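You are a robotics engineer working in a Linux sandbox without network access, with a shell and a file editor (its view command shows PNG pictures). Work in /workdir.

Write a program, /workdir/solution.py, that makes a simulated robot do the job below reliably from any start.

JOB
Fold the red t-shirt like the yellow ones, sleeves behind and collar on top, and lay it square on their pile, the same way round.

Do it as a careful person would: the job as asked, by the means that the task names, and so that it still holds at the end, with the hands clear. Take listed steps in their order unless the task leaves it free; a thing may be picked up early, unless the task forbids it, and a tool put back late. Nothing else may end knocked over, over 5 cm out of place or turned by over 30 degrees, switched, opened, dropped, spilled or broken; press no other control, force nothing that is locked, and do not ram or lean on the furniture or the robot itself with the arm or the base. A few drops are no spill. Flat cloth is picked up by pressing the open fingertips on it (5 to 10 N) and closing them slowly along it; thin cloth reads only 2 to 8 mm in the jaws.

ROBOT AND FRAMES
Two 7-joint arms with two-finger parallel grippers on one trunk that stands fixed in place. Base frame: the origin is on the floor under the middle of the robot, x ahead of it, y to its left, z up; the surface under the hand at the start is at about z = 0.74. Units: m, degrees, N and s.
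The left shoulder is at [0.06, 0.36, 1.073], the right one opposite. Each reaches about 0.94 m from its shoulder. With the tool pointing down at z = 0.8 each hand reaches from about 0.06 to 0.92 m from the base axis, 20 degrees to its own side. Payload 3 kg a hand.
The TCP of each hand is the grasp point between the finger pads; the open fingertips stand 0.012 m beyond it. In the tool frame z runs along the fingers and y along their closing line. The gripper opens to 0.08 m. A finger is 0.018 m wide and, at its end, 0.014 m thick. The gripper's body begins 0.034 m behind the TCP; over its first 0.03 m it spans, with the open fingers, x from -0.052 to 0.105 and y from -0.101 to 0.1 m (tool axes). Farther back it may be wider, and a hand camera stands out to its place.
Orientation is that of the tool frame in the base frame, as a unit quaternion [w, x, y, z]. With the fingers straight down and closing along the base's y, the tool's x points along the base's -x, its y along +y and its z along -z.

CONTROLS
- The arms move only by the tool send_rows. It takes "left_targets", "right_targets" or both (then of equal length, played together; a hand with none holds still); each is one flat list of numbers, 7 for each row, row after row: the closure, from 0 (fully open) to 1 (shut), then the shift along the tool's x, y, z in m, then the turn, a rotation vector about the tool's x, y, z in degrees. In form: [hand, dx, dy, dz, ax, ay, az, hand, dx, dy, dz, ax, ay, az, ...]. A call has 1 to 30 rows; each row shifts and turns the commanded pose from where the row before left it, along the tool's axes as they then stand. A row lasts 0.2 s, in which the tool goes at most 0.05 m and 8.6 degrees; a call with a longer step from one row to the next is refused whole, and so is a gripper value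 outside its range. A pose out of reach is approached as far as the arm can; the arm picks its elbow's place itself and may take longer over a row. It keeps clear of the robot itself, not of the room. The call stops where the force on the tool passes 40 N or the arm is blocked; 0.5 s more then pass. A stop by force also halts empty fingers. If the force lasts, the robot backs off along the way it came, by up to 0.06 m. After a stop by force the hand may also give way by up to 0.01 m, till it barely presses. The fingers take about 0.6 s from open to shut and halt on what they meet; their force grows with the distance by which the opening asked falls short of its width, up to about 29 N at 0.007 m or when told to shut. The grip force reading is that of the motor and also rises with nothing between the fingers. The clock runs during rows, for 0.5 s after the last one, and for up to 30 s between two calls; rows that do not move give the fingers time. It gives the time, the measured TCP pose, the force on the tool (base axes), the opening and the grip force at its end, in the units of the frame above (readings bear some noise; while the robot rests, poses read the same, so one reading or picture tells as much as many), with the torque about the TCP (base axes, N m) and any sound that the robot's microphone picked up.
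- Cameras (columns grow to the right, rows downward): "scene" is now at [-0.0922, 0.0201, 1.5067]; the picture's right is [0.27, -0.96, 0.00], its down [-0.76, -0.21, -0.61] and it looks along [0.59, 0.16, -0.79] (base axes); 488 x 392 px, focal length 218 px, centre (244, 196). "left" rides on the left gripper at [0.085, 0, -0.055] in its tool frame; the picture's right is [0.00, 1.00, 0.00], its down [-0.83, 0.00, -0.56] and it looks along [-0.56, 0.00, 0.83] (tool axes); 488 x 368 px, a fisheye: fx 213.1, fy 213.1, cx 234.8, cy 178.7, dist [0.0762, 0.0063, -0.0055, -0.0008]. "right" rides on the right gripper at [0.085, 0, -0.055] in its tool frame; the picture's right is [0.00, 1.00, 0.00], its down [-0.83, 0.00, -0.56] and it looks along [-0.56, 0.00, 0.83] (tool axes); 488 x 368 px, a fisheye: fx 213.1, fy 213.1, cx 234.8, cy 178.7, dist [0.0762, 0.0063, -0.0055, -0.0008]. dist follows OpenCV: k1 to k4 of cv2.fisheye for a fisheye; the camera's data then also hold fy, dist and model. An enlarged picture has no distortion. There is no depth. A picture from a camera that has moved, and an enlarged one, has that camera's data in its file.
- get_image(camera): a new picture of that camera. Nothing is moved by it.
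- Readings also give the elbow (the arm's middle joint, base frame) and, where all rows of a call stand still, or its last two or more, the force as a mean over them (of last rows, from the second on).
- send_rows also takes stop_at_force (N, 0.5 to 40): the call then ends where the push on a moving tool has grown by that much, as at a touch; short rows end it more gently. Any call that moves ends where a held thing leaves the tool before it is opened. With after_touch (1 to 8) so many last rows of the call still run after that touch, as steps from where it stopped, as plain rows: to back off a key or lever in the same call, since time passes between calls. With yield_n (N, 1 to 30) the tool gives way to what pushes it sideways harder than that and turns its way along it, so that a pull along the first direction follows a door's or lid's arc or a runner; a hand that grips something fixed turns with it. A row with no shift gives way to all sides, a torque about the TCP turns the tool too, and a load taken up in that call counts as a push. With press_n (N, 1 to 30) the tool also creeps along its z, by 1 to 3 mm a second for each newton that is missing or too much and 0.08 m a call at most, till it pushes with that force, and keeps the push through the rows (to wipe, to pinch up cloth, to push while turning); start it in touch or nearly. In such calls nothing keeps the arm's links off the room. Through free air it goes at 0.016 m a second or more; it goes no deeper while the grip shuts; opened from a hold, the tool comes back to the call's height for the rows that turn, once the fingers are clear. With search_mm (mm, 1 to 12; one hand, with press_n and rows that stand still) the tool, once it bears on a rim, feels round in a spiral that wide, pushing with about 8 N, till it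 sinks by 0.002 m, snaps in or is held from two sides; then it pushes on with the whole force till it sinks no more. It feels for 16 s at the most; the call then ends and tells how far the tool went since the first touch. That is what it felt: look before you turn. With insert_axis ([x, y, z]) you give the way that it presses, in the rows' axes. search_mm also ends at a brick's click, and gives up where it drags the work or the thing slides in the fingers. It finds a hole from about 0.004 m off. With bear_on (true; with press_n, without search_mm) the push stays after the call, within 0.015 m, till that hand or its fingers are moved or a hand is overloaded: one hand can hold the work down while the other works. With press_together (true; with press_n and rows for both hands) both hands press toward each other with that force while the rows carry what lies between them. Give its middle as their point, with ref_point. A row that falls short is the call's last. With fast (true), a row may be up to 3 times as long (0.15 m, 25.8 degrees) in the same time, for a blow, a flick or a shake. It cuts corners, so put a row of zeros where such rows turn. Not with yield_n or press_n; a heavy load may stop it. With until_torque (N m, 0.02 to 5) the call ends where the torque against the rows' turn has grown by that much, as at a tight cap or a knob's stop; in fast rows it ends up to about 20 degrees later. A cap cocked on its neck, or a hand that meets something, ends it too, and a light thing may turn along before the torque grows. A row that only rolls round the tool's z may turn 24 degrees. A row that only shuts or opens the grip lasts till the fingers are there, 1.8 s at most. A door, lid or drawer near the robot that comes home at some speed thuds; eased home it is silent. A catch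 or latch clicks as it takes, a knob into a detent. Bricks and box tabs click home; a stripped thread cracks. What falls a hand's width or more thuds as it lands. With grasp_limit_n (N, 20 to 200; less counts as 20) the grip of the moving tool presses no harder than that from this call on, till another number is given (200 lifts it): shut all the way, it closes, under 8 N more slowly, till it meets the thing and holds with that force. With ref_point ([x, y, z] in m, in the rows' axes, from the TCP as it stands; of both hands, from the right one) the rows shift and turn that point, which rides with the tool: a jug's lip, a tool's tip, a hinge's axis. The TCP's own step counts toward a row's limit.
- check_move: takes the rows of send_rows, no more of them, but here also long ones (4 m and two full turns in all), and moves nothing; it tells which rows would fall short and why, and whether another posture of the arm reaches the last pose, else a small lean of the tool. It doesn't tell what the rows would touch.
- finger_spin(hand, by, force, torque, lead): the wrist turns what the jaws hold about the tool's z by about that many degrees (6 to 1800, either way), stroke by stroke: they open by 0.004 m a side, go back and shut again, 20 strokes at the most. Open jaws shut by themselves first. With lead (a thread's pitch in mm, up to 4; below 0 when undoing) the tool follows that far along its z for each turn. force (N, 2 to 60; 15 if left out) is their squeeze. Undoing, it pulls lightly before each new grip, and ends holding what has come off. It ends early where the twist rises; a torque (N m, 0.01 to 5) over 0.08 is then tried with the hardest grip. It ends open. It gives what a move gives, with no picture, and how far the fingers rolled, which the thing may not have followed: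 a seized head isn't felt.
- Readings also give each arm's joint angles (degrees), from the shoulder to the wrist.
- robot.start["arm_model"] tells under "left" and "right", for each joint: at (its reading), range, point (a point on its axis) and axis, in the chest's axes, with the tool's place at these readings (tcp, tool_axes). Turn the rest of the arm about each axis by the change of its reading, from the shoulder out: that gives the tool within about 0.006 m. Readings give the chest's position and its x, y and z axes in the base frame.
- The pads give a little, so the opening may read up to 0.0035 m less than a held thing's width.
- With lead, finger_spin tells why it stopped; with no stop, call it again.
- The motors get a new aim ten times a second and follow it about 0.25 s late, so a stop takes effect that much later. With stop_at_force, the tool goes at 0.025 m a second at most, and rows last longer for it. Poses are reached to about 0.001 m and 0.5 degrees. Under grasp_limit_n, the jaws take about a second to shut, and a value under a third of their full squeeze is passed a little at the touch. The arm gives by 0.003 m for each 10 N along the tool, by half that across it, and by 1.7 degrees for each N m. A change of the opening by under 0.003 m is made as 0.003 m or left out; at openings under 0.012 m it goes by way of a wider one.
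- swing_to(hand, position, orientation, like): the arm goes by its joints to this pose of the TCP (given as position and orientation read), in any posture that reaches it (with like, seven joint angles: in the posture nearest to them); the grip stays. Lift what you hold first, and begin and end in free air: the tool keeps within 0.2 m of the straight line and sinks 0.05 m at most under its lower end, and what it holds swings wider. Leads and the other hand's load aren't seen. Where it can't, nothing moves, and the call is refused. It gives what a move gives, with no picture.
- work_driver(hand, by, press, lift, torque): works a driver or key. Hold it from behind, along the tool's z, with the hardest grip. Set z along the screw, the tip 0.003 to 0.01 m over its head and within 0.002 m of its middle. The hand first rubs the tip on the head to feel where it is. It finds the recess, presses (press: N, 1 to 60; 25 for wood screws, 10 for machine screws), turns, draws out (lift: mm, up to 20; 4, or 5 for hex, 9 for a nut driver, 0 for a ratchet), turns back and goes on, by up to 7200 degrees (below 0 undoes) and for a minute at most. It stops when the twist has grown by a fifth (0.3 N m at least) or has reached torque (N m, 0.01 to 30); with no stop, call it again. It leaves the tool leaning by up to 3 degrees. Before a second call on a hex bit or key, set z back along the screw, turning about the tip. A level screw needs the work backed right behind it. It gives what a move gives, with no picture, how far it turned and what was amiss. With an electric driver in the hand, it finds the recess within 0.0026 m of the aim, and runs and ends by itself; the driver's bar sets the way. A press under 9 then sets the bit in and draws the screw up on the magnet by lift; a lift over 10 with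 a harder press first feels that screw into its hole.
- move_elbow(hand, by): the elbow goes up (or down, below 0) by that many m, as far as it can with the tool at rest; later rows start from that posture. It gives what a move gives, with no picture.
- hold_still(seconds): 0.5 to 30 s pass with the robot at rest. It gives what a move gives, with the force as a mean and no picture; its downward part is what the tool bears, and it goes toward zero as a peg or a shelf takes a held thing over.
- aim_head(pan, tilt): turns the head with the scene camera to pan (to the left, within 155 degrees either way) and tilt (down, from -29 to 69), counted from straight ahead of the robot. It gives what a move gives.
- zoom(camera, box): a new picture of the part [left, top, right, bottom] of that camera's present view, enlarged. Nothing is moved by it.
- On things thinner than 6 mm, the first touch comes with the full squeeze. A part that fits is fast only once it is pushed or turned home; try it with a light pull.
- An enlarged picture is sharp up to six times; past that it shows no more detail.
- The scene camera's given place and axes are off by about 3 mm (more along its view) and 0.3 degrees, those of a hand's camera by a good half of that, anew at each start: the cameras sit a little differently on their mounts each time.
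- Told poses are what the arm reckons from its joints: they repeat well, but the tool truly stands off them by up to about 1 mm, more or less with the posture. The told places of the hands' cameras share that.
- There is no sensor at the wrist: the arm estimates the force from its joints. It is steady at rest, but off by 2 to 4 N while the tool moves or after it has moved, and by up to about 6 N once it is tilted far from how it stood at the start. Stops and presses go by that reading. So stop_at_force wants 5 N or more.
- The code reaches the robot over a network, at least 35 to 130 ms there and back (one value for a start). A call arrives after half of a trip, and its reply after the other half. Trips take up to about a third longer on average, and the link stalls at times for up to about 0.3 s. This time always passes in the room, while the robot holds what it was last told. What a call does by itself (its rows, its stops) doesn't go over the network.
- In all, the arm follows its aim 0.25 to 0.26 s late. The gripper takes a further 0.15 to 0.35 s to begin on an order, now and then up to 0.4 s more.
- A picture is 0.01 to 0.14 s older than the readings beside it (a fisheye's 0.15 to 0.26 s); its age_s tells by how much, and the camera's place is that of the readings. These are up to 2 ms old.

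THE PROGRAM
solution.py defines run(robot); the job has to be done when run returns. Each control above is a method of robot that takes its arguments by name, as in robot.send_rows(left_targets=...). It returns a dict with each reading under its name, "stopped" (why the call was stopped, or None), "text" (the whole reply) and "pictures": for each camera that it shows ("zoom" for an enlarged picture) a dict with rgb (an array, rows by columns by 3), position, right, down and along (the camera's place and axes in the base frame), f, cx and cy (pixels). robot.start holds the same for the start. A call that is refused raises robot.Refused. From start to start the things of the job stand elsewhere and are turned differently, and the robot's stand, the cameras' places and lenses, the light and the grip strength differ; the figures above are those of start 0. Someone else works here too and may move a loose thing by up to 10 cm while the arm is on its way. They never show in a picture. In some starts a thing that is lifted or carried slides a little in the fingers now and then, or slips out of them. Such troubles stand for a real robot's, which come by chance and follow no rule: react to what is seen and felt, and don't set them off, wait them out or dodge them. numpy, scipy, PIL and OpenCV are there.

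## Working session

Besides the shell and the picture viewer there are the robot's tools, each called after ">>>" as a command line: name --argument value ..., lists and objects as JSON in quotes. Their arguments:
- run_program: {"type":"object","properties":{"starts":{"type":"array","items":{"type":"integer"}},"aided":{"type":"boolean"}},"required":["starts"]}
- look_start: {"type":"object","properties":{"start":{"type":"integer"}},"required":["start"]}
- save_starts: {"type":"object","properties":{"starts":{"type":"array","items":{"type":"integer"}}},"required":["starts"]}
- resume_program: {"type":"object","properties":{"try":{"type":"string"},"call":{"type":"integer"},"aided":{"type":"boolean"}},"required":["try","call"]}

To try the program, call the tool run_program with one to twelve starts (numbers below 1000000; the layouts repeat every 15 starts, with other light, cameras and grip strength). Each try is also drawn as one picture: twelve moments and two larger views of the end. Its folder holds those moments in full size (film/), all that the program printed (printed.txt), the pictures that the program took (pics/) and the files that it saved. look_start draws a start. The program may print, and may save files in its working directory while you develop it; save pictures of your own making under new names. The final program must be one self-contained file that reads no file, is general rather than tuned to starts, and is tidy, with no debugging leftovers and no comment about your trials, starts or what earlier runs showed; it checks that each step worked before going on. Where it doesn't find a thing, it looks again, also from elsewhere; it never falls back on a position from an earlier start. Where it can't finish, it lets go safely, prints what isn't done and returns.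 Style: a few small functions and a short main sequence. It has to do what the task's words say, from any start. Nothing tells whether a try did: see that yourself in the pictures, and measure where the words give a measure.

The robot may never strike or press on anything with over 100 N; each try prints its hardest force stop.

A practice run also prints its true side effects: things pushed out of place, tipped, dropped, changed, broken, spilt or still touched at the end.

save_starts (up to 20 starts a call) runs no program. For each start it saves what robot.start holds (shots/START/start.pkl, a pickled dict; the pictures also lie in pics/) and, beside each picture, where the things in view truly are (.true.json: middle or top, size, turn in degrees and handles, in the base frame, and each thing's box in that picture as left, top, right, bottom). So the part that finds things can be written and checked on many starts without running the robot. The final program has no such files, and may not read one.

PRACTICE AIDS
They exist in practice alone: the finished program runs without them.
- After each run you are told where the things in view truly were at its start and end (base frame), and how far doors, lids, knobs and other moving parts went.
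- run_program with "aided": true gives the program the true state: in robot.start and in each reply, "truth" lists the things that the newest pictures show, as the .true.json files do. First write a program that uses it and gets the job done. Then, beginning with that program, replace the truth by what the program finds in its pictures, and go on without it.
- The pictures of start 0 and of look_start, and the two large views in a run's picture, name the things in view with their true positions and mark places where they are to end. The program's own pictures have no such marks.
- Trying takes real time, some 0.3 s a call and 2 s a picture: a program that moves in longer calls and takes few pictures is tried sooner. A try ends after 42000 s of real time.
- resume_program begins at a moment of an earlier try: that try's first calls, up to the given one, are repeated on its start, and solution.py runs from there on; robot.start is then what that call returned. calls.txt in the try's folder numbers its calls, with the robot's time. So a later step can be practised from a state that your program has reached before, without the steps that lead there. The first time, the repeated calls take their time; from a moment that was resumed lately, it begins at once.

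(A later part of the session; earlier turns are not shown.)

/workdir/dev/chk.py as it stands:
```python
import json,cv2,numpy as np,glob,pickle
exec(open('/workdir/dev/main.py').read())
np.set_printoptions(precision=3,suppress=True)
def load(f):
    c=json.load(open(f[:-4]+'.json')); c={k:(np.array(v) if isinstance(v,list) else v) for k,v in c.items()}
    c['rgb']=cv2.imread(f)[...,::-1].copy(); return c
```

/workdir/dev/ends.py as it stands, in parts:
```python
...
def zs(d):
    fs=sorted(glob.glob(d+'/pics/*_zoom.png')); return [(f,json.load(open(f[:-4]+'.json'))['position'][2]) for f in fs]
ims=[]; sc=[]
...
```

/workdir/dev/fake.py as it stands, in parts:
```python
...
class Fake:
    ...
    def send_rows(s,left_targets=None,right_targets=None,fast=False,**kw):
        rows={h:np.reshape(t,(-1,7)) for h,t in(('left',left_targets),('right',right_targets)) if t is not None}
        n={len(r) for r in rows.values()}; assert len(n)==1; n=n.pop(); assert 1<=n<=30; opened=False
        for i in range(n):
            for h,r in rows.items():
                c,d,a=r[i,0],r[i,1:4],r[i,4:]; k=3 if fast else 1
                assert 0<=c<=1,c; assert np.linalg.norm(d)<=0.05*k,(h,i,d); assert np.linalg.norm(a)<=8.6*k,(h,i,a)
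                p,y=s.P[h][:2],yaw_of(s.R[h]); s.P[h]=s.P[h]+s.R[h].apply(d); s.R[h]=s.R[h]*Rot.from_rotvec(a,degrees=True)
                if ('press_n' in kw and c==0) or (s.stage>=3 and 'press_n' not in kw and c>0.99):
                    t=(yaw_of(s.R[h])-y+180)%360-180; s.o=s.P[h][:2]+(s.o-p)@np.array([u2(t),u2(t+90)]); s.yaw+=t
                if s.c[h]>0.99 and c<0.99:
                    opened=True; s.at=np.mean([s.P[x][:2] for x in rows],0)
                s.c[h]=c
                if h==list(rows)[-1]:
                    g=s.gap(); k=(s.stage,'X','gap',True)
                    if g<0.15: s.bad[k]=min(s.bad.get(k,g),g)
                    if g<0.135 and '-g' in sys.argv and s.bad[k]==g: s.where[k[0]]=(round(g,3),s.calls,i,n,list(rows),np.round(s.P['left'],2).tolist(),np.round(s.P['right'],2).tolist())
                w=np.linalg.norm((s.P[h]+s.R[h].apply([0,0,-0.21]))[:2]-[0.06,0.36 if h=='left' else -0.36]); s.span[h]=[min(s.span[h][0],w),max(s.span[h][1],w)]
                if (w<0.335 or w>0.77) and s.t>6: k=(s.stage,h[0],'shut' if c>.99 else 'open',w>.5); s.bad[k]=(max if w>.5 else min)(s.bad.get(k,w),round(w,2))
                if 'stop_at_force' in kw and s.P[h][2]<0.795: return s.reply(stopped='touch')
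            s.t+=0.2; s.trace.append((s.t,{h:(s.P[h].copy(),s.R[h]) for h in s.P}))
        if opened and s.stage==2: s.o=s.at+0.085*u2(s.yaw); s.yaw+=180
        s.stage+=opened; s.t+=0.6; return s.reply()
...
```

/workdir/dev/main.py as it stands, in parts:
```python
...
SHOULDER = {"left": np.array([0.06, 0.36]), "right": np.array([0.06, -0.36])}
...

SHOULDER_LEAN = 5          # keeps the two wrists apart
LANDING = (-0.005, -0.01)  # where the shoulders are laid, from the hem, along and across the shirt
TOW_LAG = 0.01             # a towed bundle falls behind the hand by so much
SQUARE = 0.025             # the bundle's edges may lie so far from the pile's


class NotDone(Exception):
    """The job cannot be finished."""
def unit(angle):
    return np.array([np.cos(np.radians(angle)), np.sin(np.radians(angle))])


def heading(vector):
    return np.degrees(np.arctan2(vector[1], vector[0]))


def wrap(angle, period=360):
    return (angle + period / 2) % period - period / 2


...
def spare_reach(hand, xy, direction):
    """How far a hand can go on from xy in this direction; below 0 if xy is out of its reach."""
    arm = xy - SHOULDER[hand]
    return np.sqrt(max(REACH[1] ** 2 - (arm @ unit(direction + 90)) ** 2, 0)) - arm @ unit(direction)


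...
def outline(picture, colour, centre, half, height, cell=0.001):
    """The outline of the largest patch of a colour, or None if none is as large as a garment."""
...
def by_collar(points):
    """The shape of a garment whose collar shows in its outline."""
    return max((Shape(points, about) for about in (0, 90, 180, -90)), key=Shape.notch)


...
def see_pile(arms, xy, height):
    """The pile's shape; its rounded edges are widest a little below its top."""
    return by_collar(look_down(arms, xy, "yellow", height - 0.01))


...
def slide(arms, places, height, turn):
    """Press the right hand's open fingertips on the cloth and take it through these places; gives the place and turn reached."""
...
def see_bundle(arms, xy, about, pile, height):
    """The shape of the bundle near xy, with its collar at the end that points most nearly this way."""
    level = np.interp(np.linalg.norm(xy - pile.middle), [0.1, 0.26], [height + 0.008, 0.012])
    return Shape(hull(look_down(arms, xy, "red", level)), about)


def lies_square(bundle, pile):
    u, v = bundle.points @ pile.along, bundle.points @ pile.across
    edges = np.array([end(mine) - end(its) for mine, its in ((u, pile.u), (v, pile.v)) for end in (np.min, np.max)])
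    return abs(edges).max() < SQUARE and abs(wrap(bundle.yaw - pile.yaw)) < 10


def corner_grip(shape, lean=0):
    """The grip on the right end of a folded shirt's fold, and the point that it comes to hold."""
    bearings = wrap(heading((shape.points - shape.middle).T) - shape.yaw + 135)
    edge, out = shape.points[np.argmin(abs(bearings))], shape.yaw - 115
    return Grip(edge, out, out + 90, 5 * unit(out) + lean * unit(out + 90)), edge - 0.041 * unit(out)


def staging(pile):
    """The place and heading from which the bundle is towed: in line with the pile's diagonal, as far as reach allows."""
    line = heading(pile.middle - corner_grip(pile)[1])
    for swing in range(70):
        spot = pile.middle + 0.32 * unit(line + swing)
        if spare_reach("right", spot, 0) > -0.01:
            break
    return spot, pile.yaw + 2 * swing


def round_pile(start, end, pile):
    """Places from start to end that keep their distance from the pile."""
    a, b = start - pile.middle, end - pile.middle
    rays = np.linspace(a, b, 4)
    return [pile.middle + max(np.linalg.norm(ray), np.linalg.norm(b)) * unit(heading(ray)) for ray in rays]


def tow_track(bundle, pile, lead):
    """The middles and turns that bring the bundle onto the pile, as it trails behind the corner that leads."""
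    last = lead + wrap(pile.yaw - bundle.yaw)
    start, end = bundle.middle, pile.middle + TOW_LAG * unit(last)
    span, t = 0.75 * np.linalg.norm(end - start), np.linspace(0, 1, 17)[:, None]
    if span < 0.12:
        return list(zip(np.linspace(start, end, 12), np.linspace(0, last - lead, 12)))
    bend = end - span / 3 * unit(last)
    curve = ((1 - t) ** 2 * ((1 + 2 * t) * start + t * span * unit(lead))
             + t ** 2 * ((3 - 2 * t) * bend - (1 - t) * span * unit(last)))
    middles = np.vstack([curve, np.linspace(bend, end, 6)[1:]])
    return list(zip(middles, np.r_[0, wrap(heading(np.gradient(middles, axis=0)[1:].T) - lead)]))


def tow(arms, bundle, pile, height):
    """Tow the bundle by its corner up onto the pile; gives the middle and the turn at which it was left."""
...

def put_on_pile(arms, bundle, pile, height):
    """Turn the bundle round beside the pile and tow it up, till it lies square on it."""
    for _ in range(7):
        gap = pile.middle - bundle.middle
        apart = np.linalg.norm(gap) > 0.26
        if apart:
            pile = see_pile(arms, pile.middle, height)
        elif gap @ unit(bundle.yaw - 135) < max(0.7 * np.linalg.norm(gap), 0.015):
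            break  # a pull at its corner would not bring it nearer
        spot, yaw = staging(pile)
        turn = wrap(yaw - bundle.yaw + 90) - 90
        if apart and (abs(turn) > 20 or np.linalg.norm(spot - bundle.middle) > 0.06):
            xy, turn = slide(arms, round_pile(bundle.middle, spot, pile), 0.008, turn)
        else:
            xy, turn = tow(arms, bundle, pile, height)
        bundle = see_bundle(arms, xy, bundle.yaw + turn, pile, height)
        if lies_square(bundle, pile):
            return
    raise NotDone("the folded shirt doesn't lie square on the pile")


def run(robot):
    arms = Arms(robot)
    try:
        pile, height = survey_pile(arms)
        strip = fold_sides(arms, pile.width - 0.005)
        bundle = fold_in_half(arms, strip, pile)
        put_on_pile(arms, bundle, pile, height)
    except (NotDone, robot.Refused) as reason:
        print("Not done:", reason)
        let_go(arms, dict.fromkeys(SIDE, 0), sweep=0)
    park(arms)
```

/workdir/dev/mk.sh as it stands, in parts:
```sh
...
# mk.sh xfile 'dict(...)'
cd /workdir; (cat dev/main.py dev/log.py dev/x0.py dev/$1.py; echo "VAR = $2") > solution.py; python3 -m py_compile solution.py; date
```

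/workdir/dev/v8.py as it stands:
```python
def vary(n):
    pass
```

View /tmp/u.png

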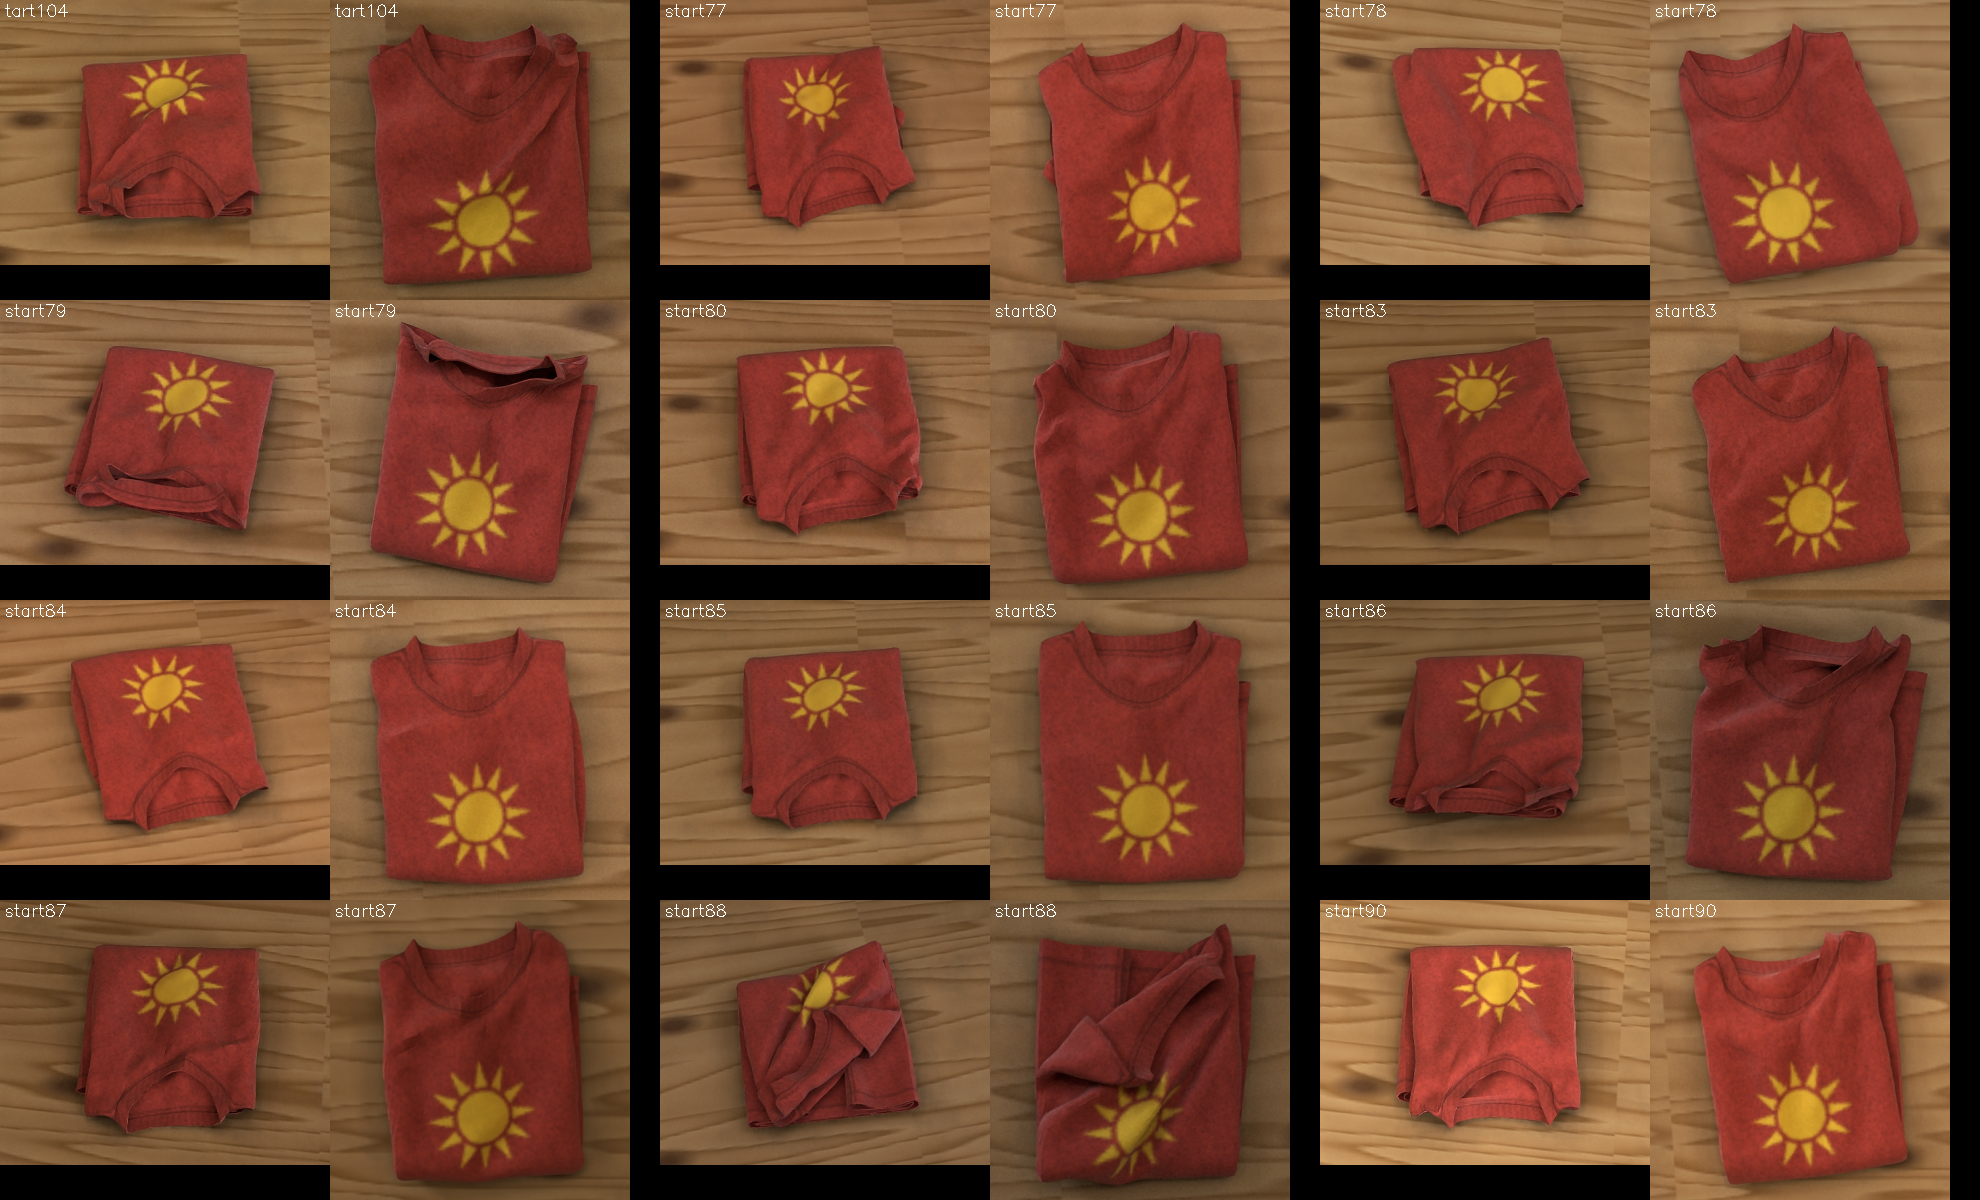

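```bash
cd /workdir && for s in 84 80; do echo == $s; sed -n '/^SLIPPED/,$p' runs/022_start$s/log.txt | grep -v "^true .* folded yel" | cut -c1-215; done; python3 - <<'EOF'
import glob,cv2,numpy as np
ims=[]
for s in (84,80):
    d=f'/workdir/runs/022_start{s}/pics/'
    fs=sorted(glob.glob(d+'*_zoom.png')+glob.glob(d+'*_right.png'))[-10:]
    for f in fs:
        im=cv2.imread(f); k=min(380/im.shape[1],300/im.shape[0]); im=cv2.resize(im,None,fx=k,fy=k,interpolation=cv2.INTER_AREA); c=np.zeros((300,380,3),np.uint8); c[:im.shape[0],:im.shape[1]]=im; cv2.putText(c,f'{s} '+f.split('/')[-1][:-4],(4,16),0,0.55,(255,255,255),1); ims.append(c)
cv2.imwrite('/tmp/u.png',np.vstack([np.hstack(ims[i:i+5]) for i in range(0,len(ims),5)]))
EOF
```

```text
== 84
SLIPPED right 17 L [0.619 0.321 1.01 ] w=20.4 g=0 Fz=0.5 q=[-7, 6, 11, 120, -1, 53, 5] | R [ 0.442 -0.513  0.897] w=0.0 g=21 Fz=-1.2 q=[-10, -4, -11, 153, 0, 30, -21]
  [145.0 2460s n=7 ] R [ 0.442 -0.514  0.958] w=30.0 g=0 Fz=0.9 q=[-11, -13, -11, 151, -2, 41, -19] 
towed (array([ 0.4875, -0.4253]), np.float64(-8.713467938431108)) from mid=[ 0.6172 -0.2071] yaw=32.9 L=0.234 W=0.198 to mid=[ 0.4526 -0.4912] yaw=24.7 L=0.223 W=0.184
  [147.1 2463s n=4 ] R [ 0.537 -0.426  1.029] w=80.0 g=0 Fz=1.5 q=[-4, 6, -2, 114, -2, 84, -6] 
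on pile mid=[ 0.4679 -0.4444] yaw=25.7 L=0.219 W=0.190
true end small red  {'centre': [0.467, -0.437, 0.79], 'corners': [[0.351, -0.399, 0.77], [0.411, -0.554, 0.8], [0.599, -0.468, 0.776], [0.528, -0.321, 0.755]], 'top_z': 0.817, 'own_corners': [[0.543, -0.38, 0.783], 
seen mid=[ 0.4679 -0.4444] yaw=25.7 L=0.219 W=0.190 about 24 square False
  [149.4 2470s n=8 ] R [ 0.428 -0.539  0.834] w=50.1 g=0 Fz=2.2 q=[-15, 7, -10, 152, 13, 23, -38] 
shift [-0.004 -0.005]
  [150.4 2481s n=2 ] R [ 0.426 -0.543  0.806] w=50.1 g=0 Fz=0.9 q=[-17, 12, -7, 152, 19, 18, -44] 
  [154.4 2572s n=15 press] R [ 0.426 -0.521  0.801] w=7.2 g=18 Fz=8.7 q=[-16, 12, -5, 153, 21, 16, -43] 
pinch (-0.006, 0.05, 0.049, 9) {'right': (7.2, 18, [0.0, -5.0])} 
  [157.4 2635s n=12 ] R [ 0.408 -0.569  0.808] w=7.2 g=17 Fz=2.0 q=[-17, 11, -11, 153, 10, 15, -38] 
  [160.2 2667s n=7 ] R [ 0.408 -0.614  0.867] w=30.2 g=0 Fz=1.9 q=[-18, 3, -17, 150, 2, 26, -37] 
towed (array([ 0.4478, -0.4999]), np.float64(-1.0786956808518653)) from mid=[ 0.4679 -0.4444] yaw=25.7 L=0.219 W=0.190 to mid=[ 0.4526 -0.4912] yaw=24.7 L=0.223 W=0.184
  [161.8 2669s n=5 ] R [ 0.497 -0.5    1.029] w=79.8 g=0 Fz=0.1 q=[-7, 1, -7, 120, -6, 81, -13] 
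on pile mid=[ 0.4559 -0.4705] yaw=23.3 L=0.233 W=0.202
true end small red  {'centre': [0.447, -0.474, 0.794], 'corners': [[0.327, -0.429, 0.8], [0.393, -0.594, 0.796], [0.585, -0.506, 0.79], [0.502, -0.344, 0.795]], 'top_z': 0.816, 'own_corners': [[0.523, -0.415, 0.792]
seen mid=[ 0.4559 -0.4705] yaw=23.3 L=0.233 W=0.202 about 25 square True
  [163.0 2673s n=2 ] L [0.62 0.32 1.01] w=20.4 g=0 Fz=1.2 q=[-7, 6, 11, 120, -1, 53, 5] 
  [164.7 2675s n=6 ] R [ 0.621 -0.319  1.01 ] w=79.8 g=0 Fz=1.0 q=[2, 6, 1, 119, 0, 54, 4] 
== 80
SLIPPED right 8 L [0.619 0.32  1.011] w=20.0 g=0 Fz=0.1 q=[-8, 6, 12, 120, -2, 53, 5] | R [ 0.645 -0.387  0.861] w=0.0 g=21 Fz=1.4 q=[-1, 23, -1, 120, 6, 35, 10]
  [134.9 2239s n=7 ] R [ 0.645 -0.387  0.921] w=30.0 g=0 Fz=0.0 q=[-1, 17, -2, 119, 5, 42, 11] 
towed (array([ 0.7153, -0.3176]), np.float64(-6.886529565560295)) from mid=[ 0.7904 -0.237 ] yaw=13.4 L=0.226 W=0.193 to mid=[ 0.5663 -0.4735] yaw=10.6 L=0.222 W=0.185
  [137.1 2243s n=4 ] R [ 0.744 -0.319  1.002] w=80.0 g=0 Fz=1.2 q=[2, 42, 1, 62, 0, 93, 3] 
seen mid=[ 0.6973 -0.3493] yaw=2.2 L=0.221 W=0.189 about 6 square False
true staged small red  {'centre': [0.692, -0.347, 0.761], 'corners': [[0.588, -0.265, 0.753], [0.623, -0.411, 0.823], [0.804, -0.427, 0.758], [0.78, -0.263, 0.752]], 'top_z': 0.828, 'own_corners': [[0.771, -0.331, 0
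  [140.0 2281s n=7 ] R [ 0.628 -0.414  0.832] w=50.1 g=0 Fz=0.6 q=[-4, 25, -1, 123, 10, 30, 8] 
shift [-0.01   0.009]
  [141.1 2307s n=2 ] R [ 0.618 -0.405  0.805] w=49.9 g=0 Fz=1.5 q=[-4, 27, 0, 125, 11, 26, 7] 
  [145.0 2421s n=15 press] R [ 0.628 -0.386  0.8  ] w=7.3 g=18 Fz=7.9 q=[-2, 29, 0, 123, 11, 25, 10] 
pinch (-0.006, 0.05, 0.047, 9) {'right': (7.3, 18, [-2.0, -5.0])} 
  [150.1 2529s n=22 ] R [ 0.506 -0.532  0.805] w=7.2 g=17 Fz=1.9 q=[-13, 19, -6, 140, 6, 20, -11] 
  [152.4 2573s n=7 ] R [ 0.494 -0.576  0.863] w=30.2 g=0 Fz=-0.4 q=[-16, 11, -9, 140, 3, 29, -14] 
towed (array([ 0.5593, -0.4807]), np.float64(8.381606756832554)) from mid=[ 0.6973 -0.3493] yaw=2.2 L=0.221 W=0.189 to mid=[ 0.5663 -0.4735] yaw=10.6 L=0.222 W=0.185
  [154.7 2577s n=5 ] R [ 0.61  -0.482  1.028] w=80.0 g=0 Fz=0.8 q=[-7, 20, -3, 95, -3, 89, -10] 
on pile mid=[ 0.5829 -0.4524] yaw=9.7 L=0.228 W=0.199
true end small red  {'centre': [0.577, -0.456, 0.793], 'corners': [[0.466, -0.385, 0.792], [0.496, -0.563, 0.802], [0.687, -0.533, 0.792], [0.655, -0.352, 0.79]], 'top_z': 0.817, 'own_corners': [[0.66, -0.42, 0.791]
seen mid=[ 0.5829 -0.4524] yaw=9.7 L=0.228 W=0.199 about 11 square True
  [155.9 2582s n=2 ] L [0.621 0.32  1.01 ] w=20.0 g=0 Fz=-0.8 q=[-8, 6, 12, 120, -1, 53, 5] 
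  [157.5 2585s n=5 ] R [ 0.62  -0.32   1.009] w=80.0 g=0 Fz=1.4 q=[1, 6, 2, 120, 0, 53, 4] 
```

View /tmp/u.png

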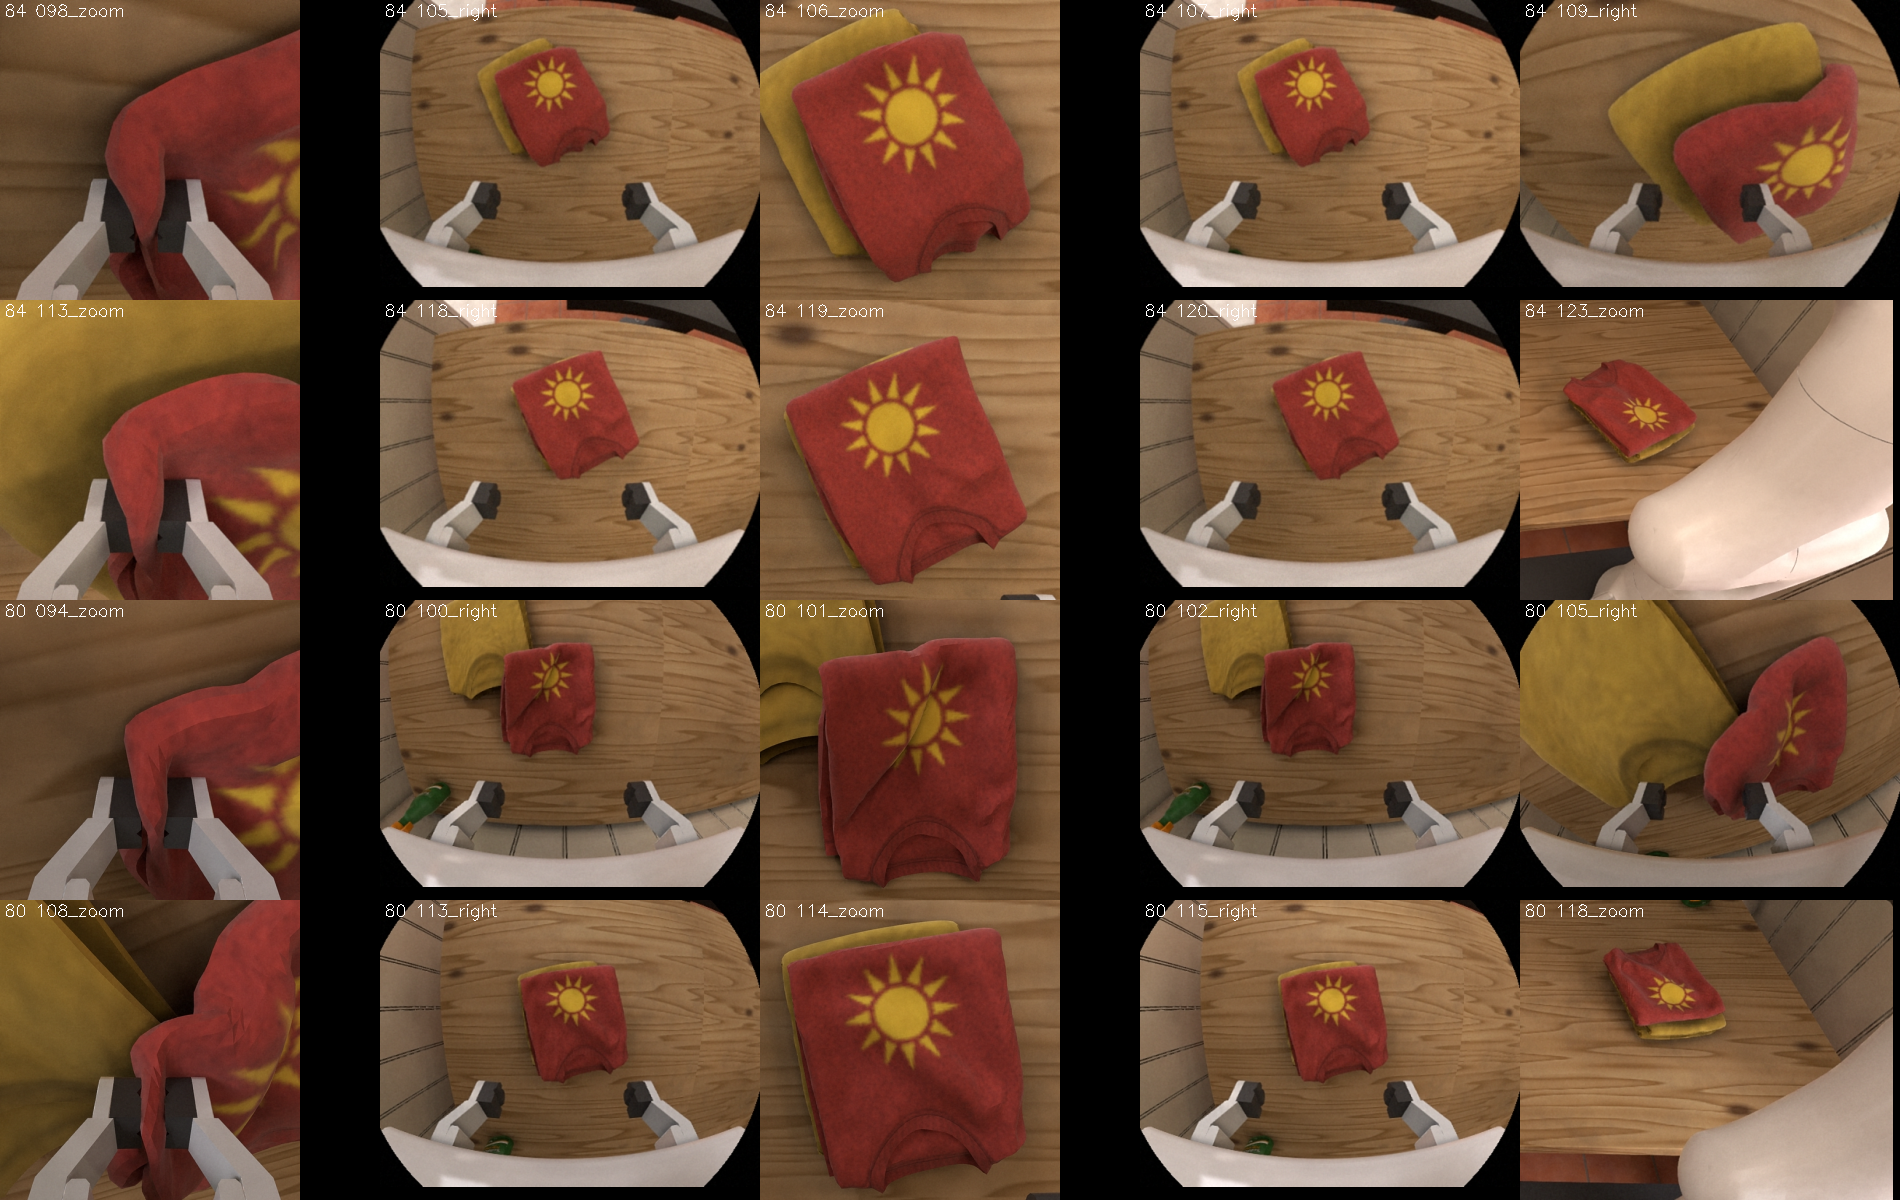

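```bash
cd /workdir && python3 - <<'EOF'
s=open('dev/main.py').read()
def rep(a,b,n=1):
    global s
    assert s.count(a)==n,(a,s.count(a)); s=s.replace(a,b)
rep('''SHOULDER_LEAN = 5          # keeps the two wrists apart
LANDING = (-0.005, -0.01)  # where the shoulders are laid, from the hem, along and across the shirt
TOW_LAG = 0.01             # a towed bundle falls behind the hand by so much
SQUARE = 0.025             # the bundle's edges may lie so far from the pile's
''','''SHOULDER_LEAN = 5           # keeps the two wrists apart
LANDING = (-0.005, -0.01)   # where the shoulders are laid, from the hem, along and across the shirt
SPIN_LAG = 4                # a bundle turned under the fingertips falls behind them by this angle
TOW_LAG = (0.006, 0.011)    # and a towed one by so much, along and across it
SQUARE = 0.025              # the bundle's edges may lie so far from the pile's
''')
rep('''        spot = pile.middle + 0.32 * unit(line + swing)
        if spare_reach("right", spot, 0) > -0.01:''','''        spot = pile.middle + 0.315 * unit(line + swing)
        if spare_reach("right", spot, 0) > -0.025:''')
rep('pile.middle + TOW_LAG * unit(last)','pile.middle - pile.xy(*TOW_LAG)')
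a=s.index('def put_on_pile'); b=s.index('def run(robot)')
s=s[:a]+'''def put_on_pile(arms, bundle, pile, height):
    """Turn the bundle round beside the pile and tow it up, till it lies square on it."""
    for _ in range(7):
        gap = pile.middle - bundle.middle
        apart = np.linalg.norm(gap) > 0.26
        if apart:
            pile = see_pile(arms, pile.middle, height)
        elif gap @ unit(bundle.yaw - 135) < 0.016:
            break  # no pull at its corner would bring it nearer
        spot, yaw = staging(pile)
        turn = wrap(yaw - bundle.yaw + 90) - 90
        if apart and (abs(turn) > 20 or np.linalg.norm(spot - bundle.middle) > 0.06):
            xy, turn = slide(arms, round_pile(bundle.middle, spot, pile), 0.008, turn + np.sign(turn) * SPIN_LAG)
        else:
            xy, turn = tow(arms, bundle, pile, height)
        bundle = see_bundle(arms, xy, bundle.yaw + turn, pile, height)
    if not lies_square(bundle, pile):
        raise NotDone("the folded shirt doesn't lie square on the pile")


'''+s[b:]
open('dev/main.py','w').write(s)
EOF
cat dev/main.py dev/log.py dev/v8.py > solution.py; python3 dev/fake.py 0 1 2 3 4 5 6 7 8 9 10 11 12 13 14 | cut -c1-170; for s in 0 5 11 14; do python3 dev/fake.py -v $s | grep towed | cut -c1-170; done
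```

```text
== 0 time 119 calls 87 stage 4 0X-gap:0.15 1X-gap:0.13 2X-gap:0.15 2r-open:0.78 3r-open:0.78 end off [-0.008 -0.008] 0.1
== 1 time 118 calls 86 stage 4 0X-gap:0.13 1X-gap:0.15 end off [-0.004 -0.01 ] 0.8
== 2 time 117 calls 86 stage 4 0X-gap:0.15 1X-gap:0.12 2X-gap:0.14 end off [-0.004 -0.011] 0.0
== 3 time 119 calls 87 stage 4 1X-gap:0.13 2X-gap:0.15 end off [-0.004 -0.011] -0.0
== 4 time 119 calls 87 stage 4 0X-gap:0.11 1X-gap:0.13 end off [-0.003 -0.011] -0.1
== 5 time 118 calls 86 stage 4 1X-gap:0.12 2X-gap:0.14 end off [-0.003 -0.011] -0.1
== 6 time 127 calls 93 stage 4 0X-gap:0.15 1X-gap:0.11 2X-gap:0.13 end off [-0.002 -0.011] 0.5
== 7 time 119 calls 87 stage 4 1X-gap:0.08 2X-gap:0.10 2r-open:0.77 end off [ 0.    -0.013] 0.3
== 8 time 118 calls 86 stage 4 1X-gap:0.13 end off [ 0.001 -0.012] 0.1
== 9 time 116 calls 86 stage 4 1X-gap:0.13 2X-gap:0.14 end off [ 0.    -0.013] 0.1
== 10 time 119 calls 87 stage 4 0X-gap:0.13 1X-gap:0.15 3r-shut:0.33 3r-open:0.32 4r-open:0.33 end off [-0.01  -0.007] 1.2
== 11 time 123 calls 87 stage 4 0X-gap:0.13 1X-gap:0.14 end off [-0.01  -0.005] 1.1
== 12 time 128 calls 93 stage 4 0X-gap:0.11 1X-gap:0.11 2X-gap:0.14 end off [-0.003 -0.011] 0.1
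== 13 time 117 calls 86 stage 4  end off [-0.002 -0.012] -0.0
== 14 time 120 calls 87 stage 4 0X-gap:0.13 3r-open:0.78 end off [-0.008 -0.009] 0.1
towed (array([ 0.5469, -0.379 ]), np.float64(-29.136676834806764)) from mid=[ 0.8545 -0.1984] yaw=14.2 L=0.223 W=0.179 to mid=[ 0.5555 -0.3699] yaw=-14.9 L=0.234 W=0.188
towed (array([ 0.5647, -0.4871]), np.float64(4.0106348950623385)) from mid=[ 0.7868 -0.247 ] yaw=5.9 L=0.223 W=0.179 to mid=[ 0.5688 -0.4752] yaw=9.9 L=0.235 W=0.188
towed (array([ 0.4285, -0.4487]), np.float64(4.06974526222308)) from mid=[ 0.7538 -0.4132] yaw=-35.1 L=0.223 W=0.178 to mid=[ 0.4393 -0.4423] yaw=-31.0 L=0.236 W=0.188
towed (array([ 0.5554, -0.4471]), np.float64(-37.78434465191356)) from mid=[ 0.8667 -0.2718] yaw=16.7 L=0.224 W=0.178 to mid=[ 0.5649 -0.439 ] yaw=-21.1 L=0.235 W=0.188
```

```bash
cd /workdir && for s in 0 14; do python3 dev/fake.py -v $s | grep -E "^slid|^seen|^bundle|^pile" | cut -c1-200; done; python3 - <<'EOF'
exec(open('/workdir/dev/chk.py').read())
P=load('/workdir/runs/022_start104/pics/014_zoom.png'); p=by_collar(outline(P,'yellow',np.array([.565,-.44]),0.2,0.03)); print(p.middle,p.yaw,heading(p.middle-corner_grip(p)[1]),staging(p),np.linalg.norm(staging(p)[0]-SHOULDER['right']))
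EOF
```

```text
pile mid=[ 0.5559 -0.3698] yaw=-14.9 L=0.234 W=0.188 notch 0.013 height 0.042
bundle mid=[0.4926 0.0733] yaw=187.2 L=0.227 W=0.181 from above mid=[0.4902 0.073 ] yaw=187.2 L=0.224 W=0.179
slid [0.4926 0.0733] to [ 0.8293 -0.2142] -190.2 made (array([ 0.8293, -0.2142]), np.float64(-190.1521678572197))
seen mid=[ 0.8545 -0.1984] yaw=14.2 L=0.223 W=0.179 about -3 square False
seen mid=[ 0.5478 -0.3782] yaw=-14.9 L=0.226 W=0.181 about -15 square True
pile mid=[ 0.5651 -0.439 ] yaw=-21.0 L=0.235 W=0.188 notch 0.014 height 0.042
bundle mid=[0.5297 0.0223] yaw=178.4 L=0.227 W=0.183 from above mid=[0.5272 0.0223] yaw=178.4 L=0.224 W=0.179
slid [0.5297 0.0223] to [ 0.8416 -0.2886] -177.5 made (array([ 0.8416, -0.2886]), np.float64(-177.46516918441642))
seen mid=[ 0.8667 -0.2718] yaw=16.7 L=0.224 W=0.178 about 1 square False
seen mid=[ 0.5565 -0.4479] yaw=-20.8 L=0.227 W=0.181 about -21 square TrueTraceback (most recent call last):
  File "<stdin>", line 2, in <module>
  File "<string>", line 5, in load
FileNotFoundError: [Errno 2] No such file or directory: '/workdir/runs/022_start104/pics/014_zoom.json'
```

```bash
cd /workdir && sed -i "s/('press_n' in kw and c==0)/('press_n' in kw and c<1e-6)/" dev/fake.py && for s in 0 14; do python3 dev/fake.py -v $s | grep -E "^==|^slid|^seen" | cut -c1-200; done
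```

```text
== 0 time 119 calls 87 stage 4 0X-gap:0.15 1X-gap:0.13 2X-gap:0.15 2r-open:0.78 3r-open:0.78 end off [-0.007 -0.01 ] 0.1
slid [0.4926 0.0733] to [ 0.8293 -0.2142] -190.2 made (array([ 0.8293, -0.2142]), np.float64(-190.1521678572197))
seen mid=[ 0.8303 -0.2141] yaw=-3.0 L=0.223 W=0.179 about -3 square False
seen mid=[ 0.5486 -0.3796] yaw=-14.9 L=0.226 W=0.180 about -15 square True
== 14 time 120 calls 87 stage 4 0X-gap:0.13 3r-open:0.78 end off [-0.008 -0.008] 0.1
slid [0.5297 0.0223] to [ 0.8416 -0.2886] -177.5 made (array([ 0.8416, -0.2886]), np.float64(-177.46516918441642))
seen mid=[ 0.8425 -0.2889] yaw=0.6 L=0.222 W=0.179 about 1 square False
seen mid=[ 0.5567 -0.4464] yaw=-21.0 L=0.226 W=0.181 about -21 square True
```

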